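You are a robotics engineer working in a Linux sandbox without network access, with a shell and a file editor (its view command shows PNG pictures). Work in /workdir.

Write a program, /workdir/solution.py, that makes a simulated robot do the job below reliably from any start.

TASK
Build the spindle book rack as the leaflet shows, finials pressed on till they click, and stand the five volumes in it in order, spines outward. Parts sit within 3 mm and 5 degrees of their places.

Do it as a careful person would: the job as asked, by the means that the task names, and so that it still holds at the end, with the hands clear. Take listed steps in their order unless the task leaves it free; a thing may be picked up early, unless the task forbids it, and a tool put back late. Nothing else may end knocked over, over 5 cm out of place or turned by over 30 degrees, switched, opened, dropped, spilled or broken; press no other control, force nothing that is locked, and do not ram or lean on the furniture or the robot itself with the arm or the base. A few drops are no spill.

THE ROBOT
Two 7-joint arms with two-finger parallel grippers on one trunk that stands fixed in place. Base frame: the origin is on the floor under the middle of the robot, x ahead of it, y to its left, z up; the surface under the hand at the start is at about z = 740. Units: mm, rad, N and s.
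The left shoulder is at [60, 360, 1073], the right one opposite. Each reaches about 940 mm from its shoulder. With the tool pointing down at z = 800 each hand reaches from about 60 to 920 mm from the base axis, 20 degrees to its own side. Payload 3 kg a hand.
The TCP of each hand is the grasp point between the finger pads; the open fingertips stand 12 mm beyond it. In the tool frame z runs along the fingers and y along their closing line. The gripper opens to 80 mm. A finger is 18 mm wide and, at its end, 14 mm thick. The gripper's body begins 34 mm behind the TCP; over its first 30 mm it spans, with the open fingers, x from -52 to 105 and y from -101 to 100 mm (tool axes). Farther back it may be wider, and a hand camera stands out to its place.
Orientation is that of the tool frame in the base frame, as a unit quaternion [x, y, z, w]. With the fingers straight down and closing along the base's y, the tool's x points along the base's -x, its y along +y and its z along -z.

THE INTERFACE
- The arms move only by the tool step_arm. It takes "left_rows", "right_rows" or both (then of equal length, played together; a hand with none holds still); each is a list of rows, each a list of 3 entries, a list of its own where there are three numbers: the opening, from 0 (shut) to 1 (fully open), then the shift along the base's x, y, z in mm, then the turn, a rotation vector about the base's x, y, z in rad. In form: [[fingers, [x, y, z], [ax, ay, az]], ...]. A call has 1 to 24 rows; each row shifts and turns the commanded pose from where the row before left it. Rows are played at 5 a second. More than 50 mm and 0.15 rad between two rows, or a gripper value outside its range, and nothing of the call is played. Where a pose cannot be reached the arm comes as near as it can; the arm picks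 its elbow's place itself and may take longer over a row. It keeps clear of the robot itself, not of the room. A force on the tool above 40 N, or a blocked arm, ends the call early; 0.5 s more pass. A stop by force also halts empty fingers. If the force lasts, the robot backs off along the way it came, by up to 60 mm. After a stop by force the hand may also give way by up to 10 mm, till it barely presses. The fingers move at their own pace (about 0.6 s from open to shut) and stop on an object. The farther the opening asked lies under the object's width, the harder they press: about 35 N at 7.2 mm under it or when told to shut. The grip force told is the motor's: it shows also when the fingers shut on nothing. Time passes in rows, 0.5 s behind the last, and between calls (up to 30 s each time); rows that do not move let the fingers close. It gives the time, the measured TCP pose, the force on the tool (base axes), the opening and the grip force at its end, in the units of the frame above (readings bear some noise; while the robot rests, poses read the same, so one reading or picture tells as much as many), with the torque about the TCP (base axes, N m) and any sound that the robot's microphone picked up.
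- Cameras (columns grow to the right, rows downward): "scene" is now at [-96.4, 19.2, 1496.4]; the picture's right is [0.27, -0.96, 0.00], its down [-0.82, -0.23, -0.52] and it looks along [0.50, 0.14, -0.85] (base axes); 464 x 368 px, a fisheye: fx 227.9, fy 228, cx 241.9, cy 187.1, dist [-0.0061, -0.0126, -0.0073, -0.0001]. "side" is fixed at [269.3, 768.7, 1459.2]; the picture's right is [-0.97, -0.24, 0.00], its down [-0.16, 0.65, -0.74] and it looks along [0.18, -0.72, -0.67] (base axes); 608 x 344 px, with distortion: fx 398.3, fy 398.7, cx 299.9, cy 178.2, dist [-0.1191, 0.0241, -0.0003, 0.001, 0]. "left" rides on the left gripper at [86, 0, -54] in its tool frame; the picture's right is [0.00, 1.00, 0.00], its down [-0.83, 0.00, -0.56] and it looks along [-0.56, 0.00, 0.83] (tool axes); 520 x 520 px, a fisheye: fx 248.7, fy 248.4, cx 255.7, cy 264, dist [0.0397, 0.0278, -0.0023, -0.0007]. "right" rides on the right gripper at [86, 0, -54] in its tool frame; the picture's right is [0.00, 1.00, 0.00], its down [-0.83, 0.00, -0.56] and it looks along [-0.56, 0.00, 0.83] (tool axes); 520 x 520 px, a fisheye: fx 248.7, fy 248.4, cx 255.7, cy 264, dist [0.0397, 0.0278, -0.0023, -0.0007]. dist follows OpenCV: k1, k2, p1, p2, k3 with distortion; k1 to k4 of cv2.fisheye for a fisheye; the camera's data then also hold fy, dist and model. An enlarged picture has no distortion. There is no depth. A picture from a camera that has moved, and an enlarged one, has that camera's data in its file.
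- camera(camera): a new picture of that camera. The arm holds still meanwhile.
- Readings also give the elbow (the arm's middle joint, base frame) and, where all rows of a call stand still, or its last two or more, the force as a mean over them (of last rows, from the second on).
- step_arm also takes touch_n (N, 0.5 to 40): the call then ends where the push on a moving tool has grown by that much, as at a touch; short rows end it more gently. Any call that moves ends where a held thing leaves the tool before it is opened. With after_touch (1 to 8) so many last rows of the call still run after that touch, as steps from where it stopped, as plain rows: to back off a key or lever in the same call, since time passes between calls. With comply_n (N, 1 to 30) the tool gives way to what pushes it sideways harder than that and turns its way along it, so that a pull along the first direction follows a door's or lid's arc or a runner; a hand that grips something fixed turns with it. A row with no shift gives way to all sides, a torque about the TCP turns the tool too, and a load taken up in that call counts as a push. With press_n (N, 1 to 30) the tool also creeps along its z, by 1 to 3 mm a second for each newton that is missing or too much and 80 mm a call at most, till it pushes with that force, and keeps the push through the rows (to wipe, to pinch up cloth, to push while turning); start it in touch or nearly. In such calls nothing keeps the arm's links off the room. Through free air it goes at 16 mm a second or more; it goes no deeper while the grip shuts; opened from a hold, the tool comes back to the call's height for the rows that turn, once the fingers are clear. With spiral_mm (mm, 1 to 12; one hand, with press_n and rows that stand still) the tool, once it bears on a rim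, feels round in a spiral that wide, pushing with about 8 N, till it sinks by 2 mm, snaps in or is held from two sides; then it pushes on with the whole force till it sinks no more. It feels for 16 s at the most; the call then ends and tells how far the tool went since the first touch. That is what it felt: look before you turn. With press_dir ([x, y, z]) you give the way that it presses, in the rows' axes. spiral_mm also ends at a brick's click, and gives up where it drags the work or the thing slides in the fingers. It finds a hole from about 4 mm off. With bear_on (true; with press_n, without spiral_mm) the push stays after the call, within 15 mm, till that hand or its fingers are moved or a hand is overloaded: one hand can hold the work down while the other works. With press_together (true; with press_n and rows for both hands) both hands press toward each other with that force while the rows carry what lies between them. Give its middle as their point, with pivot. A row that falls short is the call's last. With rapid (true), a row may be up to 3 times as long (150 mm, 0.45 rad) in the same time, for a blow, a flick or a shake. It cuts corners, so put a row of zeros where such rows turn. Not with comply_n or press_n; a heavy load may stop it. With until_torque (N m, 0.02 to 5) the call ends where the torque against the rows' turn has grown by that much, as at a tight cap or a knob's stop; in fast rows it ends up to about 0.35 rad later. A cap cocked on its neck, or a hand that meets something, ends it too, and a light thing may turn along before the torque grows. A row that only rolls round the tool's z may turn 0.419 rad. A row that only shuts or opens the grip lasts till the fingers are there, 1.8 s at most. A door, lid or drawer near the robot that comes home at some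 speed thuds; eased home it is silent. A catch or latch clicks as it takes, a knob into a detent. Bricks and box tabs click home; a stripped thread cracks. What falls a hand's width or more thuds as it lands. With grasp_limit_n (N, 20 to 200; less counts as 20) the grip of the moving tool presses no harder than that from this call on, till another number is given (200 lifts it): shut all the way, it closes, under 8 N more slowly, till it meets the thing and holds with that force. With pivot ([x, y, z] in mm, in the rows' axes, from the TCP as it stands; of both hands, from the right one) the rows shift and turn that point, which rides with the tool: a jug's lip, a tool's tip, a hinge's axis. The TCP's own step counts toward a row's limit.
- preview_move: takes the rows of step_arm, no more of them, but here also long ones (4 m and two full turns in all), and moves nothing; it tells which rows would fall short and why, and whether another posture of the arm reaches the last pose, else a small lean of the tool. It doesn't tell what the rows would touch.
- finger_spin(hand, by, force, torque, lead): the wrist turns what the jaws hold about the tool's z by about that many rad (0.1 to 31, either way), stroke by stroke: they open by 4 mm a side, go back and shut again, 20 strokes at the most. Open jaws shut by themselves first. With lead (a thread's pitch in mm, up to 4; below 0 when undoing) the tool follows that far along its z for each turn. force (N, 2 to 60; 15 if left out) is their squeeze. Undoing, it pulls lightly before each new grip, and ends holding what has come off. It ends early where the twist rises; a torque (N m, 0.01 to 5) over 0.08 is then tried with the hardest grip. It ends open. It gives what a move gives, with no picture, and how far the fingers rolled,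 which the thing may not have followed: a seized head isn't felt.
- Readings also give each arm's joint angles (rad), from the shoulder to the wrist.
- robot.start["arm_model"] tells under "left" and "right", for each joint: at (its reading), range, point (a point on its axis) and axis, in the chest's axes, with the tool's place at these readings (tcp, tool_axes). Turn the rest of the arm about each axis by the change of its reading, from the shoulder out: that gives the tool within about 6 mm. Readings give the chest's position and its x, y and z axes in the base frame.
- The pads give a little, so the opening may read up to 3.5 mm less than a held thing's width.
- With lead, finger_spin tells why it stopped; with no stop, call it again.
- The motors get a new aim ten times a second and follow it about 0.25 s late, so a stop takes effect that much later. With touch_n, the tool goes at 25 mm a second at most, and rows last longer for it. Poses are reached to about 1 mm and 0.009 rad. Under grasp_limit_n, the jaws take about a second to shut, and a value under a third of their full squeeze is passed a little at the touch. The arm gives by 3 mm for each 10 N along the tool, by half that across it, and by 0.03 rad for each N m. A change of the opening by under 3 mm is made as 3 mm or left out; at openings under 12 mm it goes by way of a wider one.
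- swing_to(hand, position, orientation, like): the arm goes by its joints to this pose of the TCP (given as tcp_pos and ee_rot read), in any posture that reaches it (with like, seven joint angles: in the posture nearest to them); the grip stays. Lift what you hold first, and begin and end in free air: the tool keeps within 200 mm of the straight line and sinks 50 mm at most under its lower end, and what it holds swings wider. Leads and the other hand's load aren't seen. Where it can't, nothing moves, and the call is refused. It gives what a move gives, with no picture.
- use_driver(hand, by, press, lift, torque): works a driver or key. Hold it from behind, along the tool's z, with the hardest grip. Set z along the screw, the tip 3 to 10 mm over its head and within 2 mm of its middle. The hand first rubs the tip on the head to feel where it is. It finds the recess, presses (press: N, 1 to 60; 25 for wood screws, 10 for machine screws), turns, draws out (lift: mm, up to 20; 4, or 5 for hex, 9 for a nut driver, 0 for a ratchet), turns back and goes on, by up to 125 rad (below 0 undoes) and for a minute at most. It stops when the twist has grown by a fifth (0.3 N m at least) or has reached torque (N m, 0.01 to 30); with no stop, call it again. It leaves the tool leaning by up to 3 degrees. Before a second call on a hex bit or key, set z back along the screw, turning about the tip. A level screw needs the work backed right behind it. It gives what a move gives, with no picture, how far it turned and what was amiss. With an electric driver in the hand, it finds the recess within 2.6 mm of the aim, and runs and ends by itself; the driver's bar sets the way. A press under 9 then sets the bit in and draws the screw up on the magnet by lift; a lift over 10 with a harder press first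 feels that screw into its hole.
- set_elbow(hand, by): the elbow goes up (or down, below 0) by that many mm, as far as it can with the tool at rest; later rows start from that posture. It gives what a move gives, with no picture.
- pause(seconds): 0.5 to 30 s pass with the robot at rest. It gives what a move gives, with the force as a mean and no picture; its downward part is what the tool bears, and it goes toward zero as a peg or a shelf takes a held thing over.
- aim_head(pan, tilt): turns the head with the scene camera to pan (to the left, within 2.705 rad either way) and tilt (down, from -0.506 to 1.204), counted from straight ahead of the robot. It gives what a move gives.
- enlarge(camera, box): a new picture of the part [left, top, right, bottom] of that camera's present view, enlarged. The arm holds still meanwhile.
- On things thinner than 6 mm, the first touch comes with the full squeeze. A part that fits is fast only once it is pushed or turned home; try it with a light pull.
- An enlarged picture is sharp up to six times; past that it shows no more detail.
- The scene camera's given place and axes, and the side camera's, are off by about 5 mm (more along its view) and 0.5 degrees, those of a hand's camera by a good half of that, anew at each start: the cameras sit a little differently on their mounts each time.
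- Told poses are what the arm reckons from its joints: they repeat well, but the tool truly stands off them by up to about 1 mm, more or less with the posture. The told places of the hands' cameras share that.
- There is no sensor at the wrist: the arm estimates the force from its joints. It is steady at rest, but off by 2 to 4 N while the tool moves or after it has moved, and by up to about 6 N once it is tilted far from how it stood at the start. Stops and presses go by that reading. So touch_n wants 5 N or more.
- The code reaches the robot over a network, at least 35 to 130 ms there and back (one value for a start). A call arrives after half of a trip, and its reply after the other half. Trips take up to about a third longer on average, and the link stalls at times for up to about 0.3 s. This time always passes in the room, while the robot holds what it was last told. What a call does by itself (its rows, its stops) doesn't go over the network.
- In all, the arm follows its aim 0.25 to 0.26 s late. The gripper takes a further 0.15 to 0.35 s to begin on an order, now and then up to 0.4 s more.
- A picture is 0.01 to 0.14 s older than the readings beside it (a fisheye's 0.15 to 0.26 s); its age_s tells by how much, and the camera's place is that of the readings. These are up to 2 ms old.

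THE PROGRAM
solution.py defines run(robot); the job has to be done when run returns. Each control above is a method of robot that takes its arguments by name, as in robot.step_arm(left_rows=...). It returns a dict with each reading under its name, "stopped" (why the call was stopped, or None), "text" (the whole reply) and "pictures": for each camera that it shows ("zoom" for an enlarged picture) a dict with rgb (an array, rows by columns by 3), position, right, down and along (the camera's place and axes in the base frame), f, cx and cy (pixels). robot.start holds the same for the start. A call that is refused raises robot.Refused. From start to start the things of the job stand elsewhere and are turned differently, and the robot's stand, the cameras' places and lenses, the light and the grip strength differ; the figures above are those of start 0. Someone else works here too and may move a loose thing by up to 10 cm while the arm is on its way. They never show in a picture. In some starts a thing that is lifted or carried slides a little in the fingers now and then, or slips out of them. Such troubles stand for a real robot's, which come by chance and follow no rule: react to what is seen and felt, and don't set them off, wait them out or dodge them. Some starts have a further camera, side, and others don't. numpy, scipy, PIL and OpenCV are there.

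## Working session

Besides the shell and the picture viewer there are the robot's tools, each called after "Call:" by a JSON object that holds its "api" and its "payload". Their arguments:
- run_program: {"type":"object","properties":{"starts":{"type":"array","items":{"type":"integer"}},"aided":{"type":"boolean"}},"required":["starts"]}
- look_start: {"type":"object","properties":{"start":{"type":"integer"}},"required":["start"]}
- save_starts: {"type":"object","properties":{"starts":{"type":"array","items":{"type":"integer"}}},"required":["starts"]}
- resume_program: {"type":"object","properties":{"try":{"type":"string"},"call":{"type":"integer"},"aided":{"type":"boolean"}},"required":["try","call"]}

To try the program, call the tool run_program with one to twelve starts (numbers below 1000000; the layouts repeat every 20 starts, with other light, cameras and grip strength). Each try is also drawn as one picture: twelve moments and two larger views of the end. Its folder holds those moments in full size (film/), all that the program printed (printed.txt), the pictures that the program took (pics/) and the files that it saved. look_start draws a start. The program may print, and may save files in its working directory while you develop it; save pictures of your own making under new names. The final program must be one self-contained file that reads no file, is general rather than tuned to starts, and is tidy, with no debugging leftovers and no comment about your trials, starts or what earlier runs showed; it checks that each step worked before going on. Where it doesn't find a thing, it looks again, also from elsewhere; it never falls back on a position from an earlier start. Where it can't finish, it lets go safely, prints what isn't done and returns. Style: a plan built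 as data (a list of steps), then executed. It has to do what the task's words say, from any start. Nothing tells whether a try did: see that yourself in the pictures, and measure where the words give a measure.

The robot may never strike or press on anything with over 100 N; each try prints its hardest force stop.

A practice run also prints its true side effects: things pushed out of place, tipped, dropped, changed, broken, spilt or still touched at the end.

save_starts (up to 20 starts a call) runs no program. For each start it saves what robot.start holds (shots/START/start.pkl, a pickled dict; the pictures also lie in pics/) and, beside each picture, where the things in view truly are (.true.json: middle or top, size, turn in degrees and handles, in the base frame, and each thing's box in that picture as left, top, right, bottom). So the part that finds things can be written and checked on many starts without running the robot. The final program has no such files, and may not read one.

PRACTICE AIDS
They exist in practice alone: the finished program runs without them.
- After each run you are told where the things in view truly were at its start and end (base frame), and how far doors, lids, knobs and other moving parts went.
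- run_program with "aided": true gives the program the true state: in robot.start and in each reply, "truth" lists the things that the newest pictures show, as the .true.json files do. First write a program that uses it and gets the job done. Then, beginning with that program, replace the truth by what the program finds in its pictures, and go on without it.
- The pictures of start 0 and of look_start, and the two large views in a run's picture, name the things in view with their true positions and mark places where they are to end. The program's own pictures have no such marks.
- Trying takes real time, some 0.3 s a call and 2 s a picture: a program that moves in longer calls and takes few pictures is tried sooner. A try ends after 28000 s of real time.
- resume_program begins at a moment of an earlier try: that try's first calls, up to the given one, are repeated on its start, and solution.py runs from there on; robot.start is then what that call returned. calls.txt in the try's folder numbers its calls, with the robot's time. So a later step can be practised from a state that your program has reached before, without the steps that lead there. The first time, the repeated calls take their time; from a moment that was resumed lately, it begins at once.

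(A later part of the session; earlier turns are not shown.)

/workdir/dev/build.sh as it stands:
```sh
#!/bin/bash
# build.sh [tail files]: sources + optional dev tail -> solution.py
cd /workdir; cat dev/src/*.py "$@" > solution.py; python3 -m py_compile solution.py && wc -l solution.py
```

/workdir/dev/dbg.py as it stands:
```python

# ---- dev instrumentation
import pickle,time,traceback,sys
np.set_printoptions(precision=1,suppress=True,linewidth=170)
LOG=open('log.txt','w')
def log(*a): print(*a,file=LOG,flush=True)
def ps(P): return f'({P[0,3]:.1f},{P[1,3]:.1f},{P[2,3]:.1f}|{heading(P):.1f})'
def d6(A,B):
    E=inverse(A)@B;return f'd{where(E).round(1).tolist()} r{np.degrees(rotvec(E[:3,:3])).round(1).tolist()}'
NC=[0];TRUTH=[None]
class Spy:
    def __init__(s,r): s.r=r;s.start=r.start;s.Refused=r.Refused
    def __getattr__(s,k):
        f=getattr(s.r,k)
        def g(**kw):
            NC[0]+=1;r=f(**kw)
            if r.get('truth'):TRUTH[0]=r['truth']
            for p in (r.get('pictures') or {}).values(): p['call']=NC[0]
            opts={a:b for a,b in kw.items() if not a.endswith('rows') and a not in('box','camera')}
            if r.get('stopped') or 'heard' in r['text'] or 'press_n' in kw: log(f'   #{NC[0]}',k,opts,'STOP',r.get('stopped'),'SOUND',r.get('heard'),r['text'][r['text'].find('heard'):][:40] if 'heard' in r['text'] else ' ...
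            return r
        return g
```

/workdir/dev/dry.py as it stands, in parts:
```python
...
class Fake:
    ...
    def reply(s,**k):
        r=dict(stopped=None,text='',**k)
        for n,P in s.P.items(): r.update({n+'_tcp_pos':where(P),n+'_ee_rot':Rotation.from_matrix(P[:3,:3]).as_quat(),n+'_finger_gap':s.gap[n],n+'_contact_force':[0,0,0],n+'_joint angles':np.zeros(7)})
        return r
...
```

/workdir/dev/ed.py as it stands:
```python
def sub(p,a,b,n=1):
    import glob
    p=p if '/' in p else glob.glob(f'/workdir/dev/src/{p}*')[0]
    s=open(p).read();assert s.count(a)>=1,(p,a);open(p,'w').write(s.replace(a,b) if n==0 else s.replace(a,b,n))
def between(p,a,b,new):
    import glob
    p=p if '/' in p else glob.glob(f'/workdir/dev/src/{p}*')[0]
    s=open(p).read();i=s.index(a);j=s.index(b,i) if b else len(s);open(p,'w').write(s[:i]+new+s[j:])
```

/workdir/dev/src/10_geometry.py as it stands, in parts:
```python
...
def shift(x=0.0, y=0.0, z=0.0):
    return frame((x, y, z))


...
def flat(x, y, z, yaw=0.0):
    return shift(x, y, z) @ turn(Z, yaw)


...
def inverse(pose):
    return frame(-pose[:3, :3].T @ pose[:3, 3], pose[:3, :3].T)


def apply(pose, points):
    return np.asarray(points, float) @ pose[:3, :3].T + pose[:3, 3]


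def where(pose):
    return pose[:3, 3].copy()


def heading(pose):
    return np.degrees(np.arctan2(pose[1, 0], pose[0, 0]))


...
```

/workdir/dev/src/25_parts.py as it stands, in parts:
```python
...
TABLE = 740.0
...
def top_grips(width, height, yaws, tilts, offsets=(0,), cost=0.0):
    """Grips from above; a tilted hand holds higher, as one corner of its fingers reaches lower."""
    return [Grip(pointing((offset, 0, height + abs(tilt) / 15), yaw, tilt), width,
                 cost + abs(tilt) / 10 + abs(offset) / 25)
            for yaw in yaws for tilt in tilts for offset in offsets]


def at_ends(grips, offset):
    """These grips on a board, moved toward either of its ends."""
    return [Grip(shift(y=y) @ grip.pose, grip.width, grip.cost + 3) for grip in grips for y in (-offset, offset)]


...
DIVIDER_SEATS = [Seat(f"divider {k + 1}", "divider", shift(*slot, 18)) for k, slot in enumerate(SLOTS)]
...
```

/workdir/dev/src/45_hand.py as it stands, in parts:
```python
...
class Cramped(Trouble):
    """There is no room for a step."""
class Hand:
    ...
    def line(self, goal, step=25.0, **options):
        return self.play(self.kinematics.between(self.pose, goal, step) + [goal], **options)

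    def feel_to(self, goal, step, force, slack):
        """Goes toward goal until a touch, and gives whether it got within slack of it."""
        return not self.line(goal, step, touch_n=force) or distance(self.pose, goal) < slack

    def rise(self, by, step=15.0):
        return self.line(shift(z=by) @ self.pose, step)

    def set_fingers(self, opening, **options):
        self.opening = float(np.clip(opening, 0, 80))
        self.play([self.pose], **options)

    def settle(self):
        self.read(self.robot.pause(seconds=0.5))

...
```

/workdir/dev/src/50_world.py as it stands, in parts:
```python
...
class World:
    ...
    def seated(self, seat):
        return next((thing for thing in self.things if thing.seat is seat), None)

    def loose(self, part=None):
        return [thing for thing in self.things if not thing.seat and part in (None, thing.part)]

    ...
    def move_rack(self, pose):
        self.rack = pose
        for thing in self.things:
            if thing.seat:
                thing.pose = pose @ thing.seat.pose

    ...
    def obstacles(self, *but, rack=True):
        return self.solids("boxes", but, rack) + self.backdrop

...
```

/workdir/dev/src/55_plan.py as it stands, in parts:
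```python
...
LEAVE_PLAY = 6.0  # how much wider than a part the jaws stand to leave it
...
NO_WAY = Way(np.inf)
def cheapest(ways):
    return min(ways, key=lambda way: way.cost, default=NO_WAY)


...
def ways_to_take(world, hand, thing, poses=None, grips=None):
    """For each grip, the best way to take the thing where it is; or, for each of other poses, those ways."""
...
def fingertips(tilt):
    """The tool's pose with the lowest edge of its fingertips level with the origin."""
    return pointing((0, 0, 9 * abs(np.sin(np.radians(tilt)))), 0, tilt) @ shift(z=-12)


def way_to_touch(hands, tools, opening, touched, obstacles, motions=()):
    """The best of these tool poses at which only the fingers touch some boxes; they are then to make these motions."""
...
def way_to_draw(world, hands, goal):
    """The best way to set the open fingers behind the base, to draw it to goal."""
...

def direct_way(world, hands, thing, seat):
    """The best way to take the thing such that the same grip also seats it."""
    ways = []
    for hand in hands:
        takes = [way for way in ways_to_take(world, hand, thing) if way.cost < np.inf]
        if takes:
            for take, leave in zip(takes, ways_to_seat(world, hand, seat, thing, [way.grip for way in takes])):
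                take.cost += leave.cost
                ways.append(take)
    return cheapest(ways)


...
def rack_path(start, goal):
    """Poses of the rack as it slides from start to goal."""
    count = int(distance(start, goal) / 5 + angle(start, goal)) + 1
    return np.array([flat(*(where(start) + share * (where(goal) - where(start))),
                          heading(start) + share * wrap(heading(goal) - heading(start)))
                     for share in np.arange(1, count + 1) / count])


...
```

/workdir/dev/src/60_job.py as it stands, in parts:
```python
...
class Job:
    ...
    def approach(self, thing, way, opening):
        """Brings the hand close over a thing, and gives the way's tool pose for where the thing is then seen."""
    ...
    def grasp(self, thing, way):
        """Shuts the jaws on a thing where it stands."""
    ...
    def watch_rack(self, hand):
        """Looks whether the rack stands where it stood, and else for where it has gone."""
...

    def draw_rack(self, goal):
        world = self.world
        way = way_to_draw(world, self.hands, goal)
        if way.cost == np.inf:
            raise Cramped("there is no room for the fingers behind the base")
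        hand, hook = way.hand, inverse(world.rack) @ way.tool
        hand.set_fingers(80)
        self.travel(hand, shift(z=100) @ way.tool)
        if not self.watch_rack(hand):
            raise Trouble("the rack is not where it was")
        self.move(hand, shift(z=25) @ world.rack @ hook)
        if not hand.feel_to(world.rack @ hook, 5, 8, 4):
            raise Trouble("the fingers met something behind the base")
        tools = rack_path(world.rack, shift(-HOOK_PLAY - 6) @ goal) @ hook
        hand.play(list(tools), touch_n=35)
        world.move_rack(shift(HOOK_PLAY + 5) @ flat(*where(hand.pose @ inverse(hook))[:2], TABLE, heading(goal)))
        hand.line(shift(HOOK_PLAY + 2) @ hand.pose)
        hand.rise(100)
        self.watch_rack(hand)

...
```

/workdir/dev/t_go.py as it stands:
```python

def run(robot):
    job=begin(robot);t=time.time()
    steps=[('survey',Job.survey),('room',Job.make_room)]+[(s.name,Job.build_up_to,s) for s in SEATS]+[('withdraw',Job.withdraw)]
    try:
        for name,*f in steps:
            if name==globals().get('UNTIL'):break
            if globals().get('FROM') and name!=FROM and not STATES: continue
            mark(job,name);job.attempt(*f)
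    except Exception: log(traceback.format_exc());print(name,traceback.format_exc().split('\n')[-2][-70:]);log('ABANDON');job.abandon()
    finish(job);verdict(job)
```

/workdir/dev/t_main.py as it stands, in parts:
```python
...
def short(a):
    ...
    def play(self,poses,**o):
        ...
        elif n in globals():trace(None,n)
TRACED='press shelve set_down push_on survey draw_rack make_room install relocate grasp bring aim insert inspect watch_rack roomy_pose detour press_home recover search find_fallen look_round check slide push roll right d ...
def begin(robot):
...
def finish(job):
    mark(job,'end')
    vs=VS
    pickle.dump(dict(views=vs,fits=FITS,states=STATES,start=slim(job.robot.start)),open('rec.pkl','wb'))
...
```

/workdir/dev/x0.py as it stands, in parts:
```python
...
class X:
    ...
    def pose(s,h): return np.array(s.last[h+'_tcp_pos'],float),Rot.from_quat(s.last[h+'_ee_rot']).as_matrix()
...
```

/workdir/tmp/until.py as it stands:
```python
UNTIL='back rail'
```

```bash
cd /workdir && cp -r dev/src tmp/src_bak11 && dev/py - <<'EOF'
from ed import *
sub('55','''def direct_way(world''','''def way_to_tow(world, hands):
    """The fitted divider by which the rack is best towed, and the way to take it."""
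    pairs = [(thing, cheapest(ways_to_take(world, hand, thing)))
             for thing in filter(None, map(world.seated, DIVIDER_SEATS)) for hand in hands]
    return min(pairs, key=lambda pair: pair[1].cost + abs(pair[0].seat.pose[0, 3]) / 5, default=(None, NO_WAY))


def direct_way(world''')
sub('60','''    def draw_rack(self, goal):
        world = self.world
        way = way_to_draw(world, self.hands, goal)
        if way.cost == np.inf:
            raise Cramped("there is no room for the fingers behind the base")
        hand, hook''','''    def tow_rack(self, goal):
        """Draws the rack by a divider, where these keep the fingers from getting behind the base."""
        world = self.world
        thing, way = way_to_tow(world, self.hands)
        if way.cost == np.inf:
            raise Cramped("there is no room for the fingers behind the base")
        hand = way.hand
        self.grasp(thing, way)
        start = hand.pose
        hand.play(list(rack_path(world.rack, goal) @ inverse(world.rack) @ start), touch_n=25)
        towed = hand.pose @ inverse(start) @ world.rack
        world.move_rack(flat(*where(towed)[:2], TABLE, heading(towed)))
        hand.set_fingers(hand.width + LEAVE_PLAY)
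        hand.rise(100)
        self.watch_rack(hand)

    def draw_rack(self, goal):
        world = self.world
        way = way_to_draw(world, self.hands, goal)
        if way.cost == np.inf:
            return self.tow_rack(goal)
        hand, hook''')
EOF
sed -i "s/^TRACED='press/TRACED='tow_rack press/" dev/t_main.py; dev/build.sh dev/dbg.py dev/t_main.py dev/resume.py tmp/until.py dev/t_go.py
```

```text
2722 solution.py
```

Call:
{"api": "resume_program", "payload": {"try": "072_start389", "call": 412, "aided": true}}

```text
start 389: the program ran to its end; ended at 2875 s after 911 calls; force stops 0; side effects: none; picture: runs/075_start389/film.png
truly, at the start (base frame, mm): rack base middle [543.0, 124.0, 757.0], turned 91.0 degrees; spindle middle [640.0, -100.0, 796.0], turned 1.0 degrees; spindle middle [641.0, -150.0, 796.0], turned 1.0 degrees; spindle middle [642.0, -200.0, 796.0], turned 1.0 degrees; spindle middle [643.0, -250.0, 796.0], turned 1.0 degrees; long rail middle [315.0, 135.0, 747.0], turned -87.0 degrees; short rail middle [409.0, 182.0, 747.0], turned 21.0 degrees; short rail middle [355.0, -95.0, 747.0], turned 94.0 degrees; divider middle [519.0, -58.0, 784.0], turned -88.0 degrees; divider middle [521.0, -106.0, 784.0], turned -88.0 degrees; divider middle [523.0, -154.0, 784.0], turned -88.0 degrees; divider middle [524.0, -202.0, 784.0], turned -88.0 degrees; red volume middle [613.0, 431.0, 817.0], turned -90.0 degrees; blue volume middle [477.0, 332.0, 817.0], turned -90.0 degrees; yellow volume middle [613.0, 365.0, 817.0], turned -90.0 degrees; green volume middle [613.0, 299.0, 817.0], turned -90.0 degrees
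truly, at the end (base frame, mm): rack base middle [543.0, 124.0, 757.0], turned 91.0 degrees; spindle middle [677.0, -91.0, 749.0], turned -156.0 degrees; spindle middle [489.0, 21.0, 808.0], turned 31.0 degrees; spindle middle [485.0, 225.0, 808.0], turned 46.0 degrees; spindle middle [602.0, 23.0, 808.0], turned 16.0 degrees; long rail middle [500.0, -490.0, 747.0], turned 165.0 degrees; short rail middle [530.0, -370.0, 747.0], turned -180.0 degrees; short rail middle [355.0, -95.0, 747.0], turned 94.0 degrees; divider middle [553.0, 64.0, 796.0], turned -89.0 degrees; divider middle [551.0, 104.0, 796.0], turned -89.0 degrees; divider middle [364.0, 140.0, 778.0], turned -90.0 degrees; divider middle [550.0, 183.0, 796.0], turned -89.0 degrees; red volume middle [613.0, 431.0, 817.0], turned -90.0 degrees; blue volume middle [477.0, 332.0, 817.0], turned -90.0 degrees; yellow volume middle [613.0, 365.0, 817.0], turned -90.0 degrees; green volume middle [613.0, 299.0, 817.0], turned -90.0 degrees
front right spindle <run_path>.Trouble: the divider is not where it was
off: divider 3:[39.3, -0.0, 0.0]t0 front right spindle:[0.5, 112.2, 0.0]t0 back rail:[-613.2, -2.3, -92.0]t0 left rail:[-114.2, 191.8, -92.0]t0 9 clicks 0 314 MB
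```

```bash
cd /workdir && grep -v "^ *\(load\|inspect\)" runs/075_start389/log.txt | grep -v "lift_elbow\|swing_back" | cut -c1-200 | sed -n 18,75p
```

```text
   -> (NOWAY,NOWAY)  
  #482 detour spindle(680.0,-76.9,750.1|179.9) front right spindle
   -> (NOWAY,NOWAY)  
  #482 draw_rack (513.0,122.5,739.8|91.3)
   #482 tow_rack (513.0,122.5,739.8|91.3)
    #482 grasp divider(550.6,142.9,757.8|91.3) Way[left c3.6 [551.0, 143.0, 828.0] yaw1 lean[0.0, -0.0] rel0.0]
     resting @492 s0.76 d[-0.5, -1.3, -0.2] r[0.0, 0.0, -0.2]
     -> None gap11.7 
   #498 OFF left d[6.1, 0.6, 9.6] r[-0.1, 1.0, -0.0] q [-0.11, 0.12, 0.55, 2.36, -0.09, 0.69, 0.52] plan [0.44, 0.09, -0.0, 2.35, -0.0, 0.69, 0.46] time_s: 761.7 left_tcp_pos: [519.3, 143.0, 926.6] le
    #498 watch_rack left
     re_rack @500 s0.19 d[0.4, -1.1, -0.2] r[0.0, 0.0, -0.7] T[21.7, 1.8, 0.8] y-0 t0
     nd_rack @500 s0.67 d[0.6, 0.2, -0.7] r[0.0, 0.0, 0.5]
     re_rack @500 s0.67 d[0.0, 0.0, -0.6] r[0.0, 0.0, 0.0] T[0.6, 0.9, 1.3] y-0 t0
     -> False  
  #500 roomy_pose
   -> (512.4,122.6,739.4|91.1)  (10s)
  #500 detour spindle(680.0,-76.9,750.1|179.9) front right spindle
   -> (NOWAY,NOWAY)  
  #500 detour spindle(680.0,-76.9,750.1|179.9) front right spindle
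   -> (NOWAY,NOWAY)  
  #500 draw_rack (512.4,122.6,739.4|91.1)
   #500 tow_rack (512.4,122.6,739.4|91.1)
    #500 grasp divider(550.0,142.9,757.4|91.1) Way[left c3.6 [550.0, 143.0, 827.0] yaw1 lean[0.0, 0.0] rel0.0]
     resting @510 s0.50 d[-0.2, -1.6, 0.2] r[0.0, 0.0, 1.0]
     -> None gap11.7 
   #516 OFF left d[5.7, 0.1, 8.2] r[-0.2, 0.9, 0.0] q [0.45, 0.1, -0.01, 2.36, -0.0, 0.69, 0.48] plan [0.44, 0.09, -0.0, 2.35, -0.01, 0.69, 0.48] time_s: 806.4 left_tcp_pos: [518.2, 142.2, 927.2] left
    #516 watch_rack left
     re_rack @518 s0.19 d[0.2, 1.4, 0.0] r[0.0, 0.0, -0.1] T[23.4, 1.3, 0.8] y-0 t0
     nd_rack @518 s0.67 d[0.5, 1.2, -0.6] r[0.0, 0.0, 0.5]
     re_rack @518 s0.67 d[0.0, 0.1, -0.5] r[0.0, 0.0, 0.0] T[0.3, 0.4, 1.2] y-0 t0
     -> False  
  #518 roomy_pose
   -> (512.7,123.0,739.5|91.1)  (10s)
  #518 detour spindle(680.0,-76.9,750.1|179.9) front right spindle
   -> (NOWAY,NOWAY)  
  #518 detour spindle(680.0,-76.9,750.1|179.9) front right spindle
   -> (NOWAY,NOWAY)  
  #518 draw_rack (512.7,123.0,739.5|91.1)
   #518 tow_rack (512.7,123.0,739.5|91.1)
    #518 grasp divider(550.4,143.3,757.5|91.1) Way[left c3.6 [550.0, 143.0, 828.0] yaw1 lean[0.0, 0.0] rel0.0]
     resting @522 s0.55 d[-0.5, -0.9, 0.2] r[0.0, 0.0, 1.0]
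     -> None gap11.7 
   #528 OFF left d[5.3, 0.1, 5.7] r[-0.2, 1.0, 0.0] q [0.45, 0.1, -0.0, 2.36, -0.0, 0.68, 0.48] plan [0.44, 0.09, -0.0, 2.35, -0.01, 0.68, 0.48] time_s: 846.1 left_tcp_pos: [519.8, 142.6, 927.9] left_
    #528 watch_rack left
     re_rack @530 s0.19 d[0.3, 0.3, 0.0] r[0.0, 0.0, -0.3] T[23.2, 1.6, 0.8] y-0 t0
     nd_rack @530 s0.66 d[0.5, 1.4, -0.7] r[0.0, 0.0, 0.4]
     re_rack @530 s0.66 d[0.0, 0.1, -0.5] r[0.0, 0.0, 0.0] T[0.3, 0.7, 1.3] y-0 t0
     -> False  
  #530 roomy_pose
   -> (512.7,122.8,739.5|91.0)  (11s)
  #530 detour spindle(680.0,-76.9,750.1|179.9) front right spindle
   -> (NOWAY,NOWAY)  
  #530 detour spindle(680.0,-76.9,750.1|179.9) front right spindle
   -> (NOWAY,NOWAY)  
  #530 draw_rack (512.7,122.8,739.5|91.0)
   #530 tow_rack (512.7,122.8,739.5|91.0)
    #530 grasp divider(550.4,143.1,757.5|91.0) Way[left c3.6 [550.0, 143.0, 827.0] yaw1 lean[0.0, 0.0] rel0.0]
     resting @534 s0.57 d[-0.2, -3.3, 0.2] r[0.0, 0.0, 1.0]
```

```bash
cd /workdir && cat dev/slips.py | head -40; for r in 061 062 067 070 072; do dev/py dev/slips.py $r | cut -c1-170; done
```

```text
import glob,re,sys
for f in sorted(sum((glob.glob(f'/workdir/runs/{a}*/log.txt') for a in sys.argv[1:]),[])):
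    out=[];part=''
    for l in open(f):
        m=re.search(r'grasp ([a-z ]+)\(',l)
        if m:part=m[1]
        m=re.search(r'load @(\d+) s([\d.]+) d\[(.*?)\] r\[(.*?)\]',l)
        if m:
            v=[float(x) for x in m[3].split(',')];r=[float(x) for x in m[4].split(',')]
            if sum(x*x for x in v)**.5>3.8 or max(map(abs,r))>7: out.append(f'{part}@{m[1]} {v}{r}')
        if 'held thing left' in l: out.append(f'OUT {part} {l.split()[0]} {re.search(r"row \d+",l)[0]}')
    if out:print(f[-20:-8],*out,sep='\n   ')
061_start328
   spindle@431 [0.0, -0.7, -11.0][0.0, -0.0, -0.0]
   spindle@460 [-0.0, -0.7, -17.4][-0.0, -0.0, -0.0]
   long rail@517 [0.0, 0.1, -4.1][-0.0, -0.0, -0.0]
   short rail@568 [-0.3, 0.2, -6.7][-0.0, -0.0, 0.0]
061_start333
   short rail@532 [0.0, -0.2, -5.3][0.0, 0.0, -0.0]
   OUT short rail #587 row 4
061_start338
   short rail@501 [0.1, -0.1, -4.9][0.0, 0.0, -0.0]
061_start339
   spindle@379 [0.2, -0.4, -14.4][0.0, 0.0, 0.0]
   long rail@481 [0.3, -0.1, 3.8][-0.0, -2.7, -0.0]
   OUT short rail #595 row 5
   OUT yellow volume #1020 row 3
062_start340
   OUT long rail #151 row 3
062_start343
   OUT divider #222 row 6
   OUT divider #271 row 4
   divider@322 [0.1, 0.0, -14.9][0.0, 0.0, 0.0]
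062_start344
   OUT finial #624 row 22
062_start345
   spindle@414 [0.0, -0.6, -13.3][0.0, -0.0, -0.0]
   short rail@517 [0.0, -0.0, -5.3][0.0, 0.0, 0.0]
   OUT finial #618 row 21
   OUT finial #667 row 6
   OUT purple volume #1041 row 5
062_start346
   OUT divider #253 row 22
062_start347
   divider@264 [0.2, -0.0, -11.4][-0.0, 0.0, -0.0]
   OUT finial #593 row 5
   OUT finial #696 row 6
   OUT yellow volume #972 row 5
062_start348
   OUT long rail #156 row 5
   OUT divider #314 row 5
   blue volume@903 [0.2, -0.0, -7.4][0.0, -0.0, 0.0]
062_start351
   OUT red volume #806 row 4
067_start360
   long rail@462 [0.2, 0.1, 5.8][-0.0, -3.2, -0.0]
   blue volume@892 [0.1, -0.0, -14.2][0.0, 0.0, 0.0]
067_start361
   OUT divider #160 row 4
067_start362
   OUT divider #196 row 5
   divider@269 [0.0, -0.0, -4.7][-0.0, -0.0, 0.0]
   OUT divider #715 row 5
067_start365
   long rail@464 [1.2, -0.3, 3.6][0.0, -6.2, -0.0]
067_start369
   OUT blue volume #858 row 15
   OUT green volume #1000 row 6
   OUT purple volume #1093 row 5
067_start370
   OUT finial #726 row 23
067_start371
   divider@257 [0.1, 0.0, -15.5][-0.0, 0.0, -0.0]
   OUT finial #821 row 7
070_start372
   long rail@418 [-0.0, -0.2, -5.1][0.0, -0.0, 0.0]
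   short rail@481 [-1.0, -0.0, -6.0][-0.0, 0.8, 0.0]
   OUT finial #789 row 3
070_start373
   OUT divider #221 row 5
070_start375
   short rail@702 [3.8, -0.4, 3.0][0.0, -1.5, -0.0]
070_start377
   long rail@477 [1.1, -0.2, 4.6][0.0, -8.0, -0.0]
070_start378
   long rail@454 [0.7, 0.1, 4.3][0.0, -1.8, -0.0]
   OUT red volume #808 row 5
   blue volume@907 [0.1, 0.0, -14.6][0.0, 0.0, 0.0]
070_start380
   OUT spindle #325 row 5
   OUT finial #740 row 8
   OUT finial #863 row 5
   OUT finial #961 row 4
070_start382
   OUT finial #613 row 14
   OUT finial #743 row 11
   OUT finial #946 row 20
   red volume@1063 [0.2, -0.0, -14.5][-0.0, 0.0, 0.0]
   yellow volume@1125 [0.1, -0.1, -14.3][-0.0, 0.0, 0.0]
070_start383
   long rail@440 [0.9, -0.0, 4.2][0.0, -2.1, 0.0]
072_start384
   OUT divider #201 row 5
   divider@411 [-0.0, 0.0, -16.7][-0.0, 0.0, 0.0]
   OUT short rail #623 row 19
   OUT finial #903 row 8
   OUT finial #1090 row 9
   OUT finial #1221 row 17
   OUT finial #1342 row 5
   OUT finial #1431 row 17
072_start386
   OUT long rail #160 row 4
   OUT short rail #548 row 7
   OUT finial #914 row 5
   OUT purple volume #1165 row 5
072_start387
   OUT long rail #158 row 1
   OUT red volume #845 row 5
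072_start388
   OUT long rail #153 row 6
   OUT divider #380 row 18
   blue volume@1023 [0.1, 0.0, -13.7][-0.0, 0.0, 0.0]
072_start389
   OUT spindle #277 row 4
072_start390
   divider@285 [0.0, -0.0, -5.5][0.0, -0.0, 0.0]
072_start392
   long rail@449 [2.1, 0.0, -3.4][-0.0, -7.7, 0.0]
072_start394
   spindle@387 [-0.0, 0.0, -13.7][-0.0, -0.0, 0.0]
   OUT finial #572 row 1
   OUT finial #699 row 9
```

```bash
cd /workdir && cat > tmp/t_tow.py <<'EOF'

def run(robot):
    job=begin(robot);W=job.world
    thing=W.seated(DIVIDER_SEATS[1]);hand=job.hands[1]
    for gi,grips in enumerate((at_ends(top_grips(12,67,[90],(0,-15,-30)),30),)):
        ways=[w for w in ways_to_take(W,hand,thing,grips=grips) if w.cost<np.inf]
        for w in ways: log(short(w))
        way=max(ways,key=lambda w:w.tool[0,3]-w.cost/3)
        job.grasp(thing,way)
        for k in range(6):
            hand.line(shift(-6,0,-0.0)@hand.pose)
            hand.settle();print(k,hand.pose[:3,3].round(1),hand.reply['left_contact_force'],hand.reply['left_ft_torque'])
        hand.set_fingers(18);hand.rise(100);job.watch_rack(hand);print(ps(W.rack))
    finish(job)
EOF
dev/build.sh dev/dbg.py dev/t_main.py dev/resume.py tmp/t_tow.py
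```

```text
2724 solution.py
```

Call:
{"api": "resume_program", "payload": {"try": "072_start389", "call": 412, "aided": true}}

```text
start 389: the program ran to its end; ended at 642 s after 30 calls; force stops 0; side effects: none; picture: runs/076_start389/film.png
truly, at the start (base frame, mm): rack base middle [543.0, 124.0, 757.0], turned 91.0 degrees; spindle middle [640.0, -100.0, 796.0], turned 1.0 degrees; spindle middle [641.0, -150.0, 796.0], turned 1.0 degrees; spindle middle [642.0, -200.0, 796.0], turned 1.0 degrees; spindle middle [643.0, -250.0, 796.0], turned 1.0 degrees; long rail middle [315.0, 135.0, 747.0], turned -87.0 degrees; short rail middle [409.0, 182.0, 747.0], turned 21.0 degrees; short rail middle [355.0, -95.0, 747.0], turned 94.0 degrees; divider middle [519.0, -58.0, 784.0], turned -88.0 degrees; divider middle [521.0, -106.0, 784.0], turned -88.0 degrees; divider middle [523.0, -154.0, 784.0], turned -88.0 degrees; divider middle [524.0, -202.0, 784.0], turned -88.0 degrees; red volume middle [613.0, 431.0, 817.0], turned -90.0 degrees; blue volume middle [477.0, 332.0, 817.0], turned -90.0 degrees; yellow volume middle [613.0, 365.0, 817.0], turned -90.0 degrees; green volume middle [613.0, 299.0, 817.0], turned -90.0 degrees
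truly, at the end (base frame, mm): rack base middle [543.0, 124.0, 757.0], turned 91.0 degrees; spindle middle [694.0, -123.0, 749.0], turned -163.0 degrees; spindle middle [489.0, 21.0, 808.0], turned 31.0 degrees; spindle middle [485.0, 225.0, 808.0], turned 46.0 degrees; spindle middle [602.0, 23.0, 808.0], turned 16.0 degrees; long rail middle [315.0, 135.0, 747.0], turned -87.0 degrees; short rail middle [409.0, 182.0, 747.0], turned 21.0 degrees; short rail middle [355.0, -95.0, 747.0], turned 94.0 degrees; divider middle [553.0, 64.0, 796.0], turned -89.0 degrees; divider middle [547.0, 104.0, 802.0], turned -89.0 degrees; divider middle [550.0, 143.0, 796.0], turned -89.0 degrees; divider middle [550.0, 183.0, 796.0], turned -89.0 degrees; red volume middle [613.0, 431.0, 817.0], turned -90.0 degrees; blue volume middle [477.0, 332.0, 817.0], turned -90.0 degrees; yellow volume middle [613.0, 365.0, 817.0], turned -90.0 degrees; green volume middle [613.0, 299.0, 817.0], turned -90.0 degrees
0 [577.5 105.3 827.8] [10.5, -0.7, 4.3] [0.03, -0.16, 0.25]
1 [573.8 105.3 831.1] [15.5, 0.7, 8.5] [0.0, 0.01, 0.15]
2 [569.8 105.3 834.5] [19.4, 0.9, 15.3] [-0.08, 0.01, 0.11]
3 [564.5 105.  836.8] [20.8, 2.1, 20.6] [-0.12, 0.02, 0.0]
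4 [558.1 104.9 837.7] [19.6, 1.1, 23.4] [-0.19, 0.07, 0.01]
5 [552.5 105.2 838.5] [18.3, 1.3, 26.1] [-0.08, 0.11, -0.02]
(542.5,123.3,739.3|91.0)
```

```bash
cd /workdir && cp tmp/src_bak11/55_plan.py tmp/src_bak11/60_job.py dev/src/ && sed -i "s/^TRACED='tow_rack press/TRACED='press/" dev/t_main.py && cat > tmp/t_tow.py <<'EOF'

def run(robot):
    job=begin(robot);W=job.world
    thing=W.loose('spindle')[0]
    c=apply(thing.pose,(0,0,66));ax=thing.pose[:3,2]*(1,1,0)
    tools=[flat(c[0],c[1],TABLE+17.6,yaw)@fingertips(tilt) for yaw in range(0,360,15) for tilt in (0,-10,-20,-30)]
    way=way_to_touch(job.hands,tools,0,thing.boxes,W.obstacles(thing),[shift(*f*ax) for f in (40,80,120)]);log(short(way));hand=way.hand
    tool=job.approach(thing,way,0)
    print(hand.feel_to(tool,3,6,2.5),hand.pose[:3,3].round(1),tool[:3,3].round(1))
    for k in range(5):
        hand.line(shift(*ax*25*k)@shift(z=-2.5)@tool,8)
        hand.settle();print(k,hand.pose[:3,3].round(1),hand.reply['right_contact_force'])
    hand.rise(60)
    finish(job)
EOF
dev/build.sh dev/dbg.py dev/t_main.py dev/resume.py tmp/t_tow.py
```

```text
2701 solution.py
```

Call:
{"api": "resume_program", "payload": {"try": "072_start389", "call": 412, "aided": true}}

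```text
start 389: the program ran to its end; ended at 628 s after 19 calls; force stops 0; side effects: none; picture: runs/077_start389/film.png
truly, at the start (base frame, mm): rack base middle [543.0, 124.0, 757.0], turned 91.0 degrees; spindle middle [640.0, -100.0, 796.0], turned 1.0 degrees; spindle middle [641.0, -150.0, 796.0], turned 1.0 degrees; spindle middle [642.0, -200.0, 796.0], turned 1.0 degrees; spindle middle [643.0, -250.0, 796.0], turned 1.0 degrees; long rail middle [315.0, 135.0, 747.0], turned -87.0 degrees; short rail middle [409.0, 182.0, 747.0], turned 21.0 degrees; short rail middle [355.0, -95.0, 747.0], turned 94.0 degrees; divider middle [519.0, -58.0, 784.0], turned -88.0 degrees; divider middle [521.0, -106.0, 784.0], turned -88.0 degrees; divider middle [523.0, -154.0, 784.0], turned -88.0 degrees; divider middle [524.0, -202.0, 784.0], turned -88.0 degrees; red volume middle [613.0, 431.0, 817.0], turned -90.0 degrees; blue volume middle [477.0, 332.0, 817.0], turned -90.0 degrees; yellow volume middle [613.0, 365.0, 817.0], turned -90.0 degrees; green volume middle [613.0, 299.0, 817.0], turned -90.0 degrees
truly, at the end (base frame, mm): rack base middle [543.0, 124.0, 757.0], turned 91.0 degrees; spindle middle [697.0, -136.0, 749.0], turned -150.0 degrees; spindle middle [489.0, 21.0, 808.0], turned 31.0 degrees; spindle middle [485.0, 225.0, 808.0], turned 46.0 degrees; spindle middle [602.0, 23.0, 808.0], turned 16.0 degrees; long rail middle [315.0, 135.0, 747.0], turned -87.0 degrees; short rail middle [409.0, 182.0, 747.0], turned 21.0 degrees; short rail middle [355.0, -95.0, 747.0], turned 94.0 degrees; divider middle [553.0, 64.0, 796.0], turned -89.0 degrees; divider middle [551.0, 104.0, 796.0], turned -89.0 degrees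; divider middle [551.0, 143.0, 796.0], turned -89.0 degrees; divider middle [550.0, 183.0, 796.0], turned -89.0 degrees; red volume middle [613.0, 431.0, 817.0], turned -90.0 degrees; blue volume middle [477.0, 332.0, 817.0], turned -90.0 degrees; yellow volume middle [613.0, 365.0, 817.0], turned -90.0 degrees; green volume middle [613.0, 299.0, 817.0], turned -90.0 degrees
True [ 694.5 -140.9  771.8] [ 694.7 -141.3  771. ]
0 [ 694.9 -141.   770.2] [-0.2, 0.8, 2.4]
1 [ 702.5 -164.2  770.3] [-1.3, 1.4, 5.9]
2 [ 709.3 -190.3  765. ] [0.4, -0.5, -1.5]
3 [ 716.7 -212.7  768.6] [0.6, -0.4, -0.9]
4 [ 724.8 -236.8  768.8] [-0.7, -1.1, -0.8]
```

```bash
cd /workdir && dev/build.sh dev/dbg.py dev/t_main.py dev/t_go.py
```

```text
2696 solution.py
```

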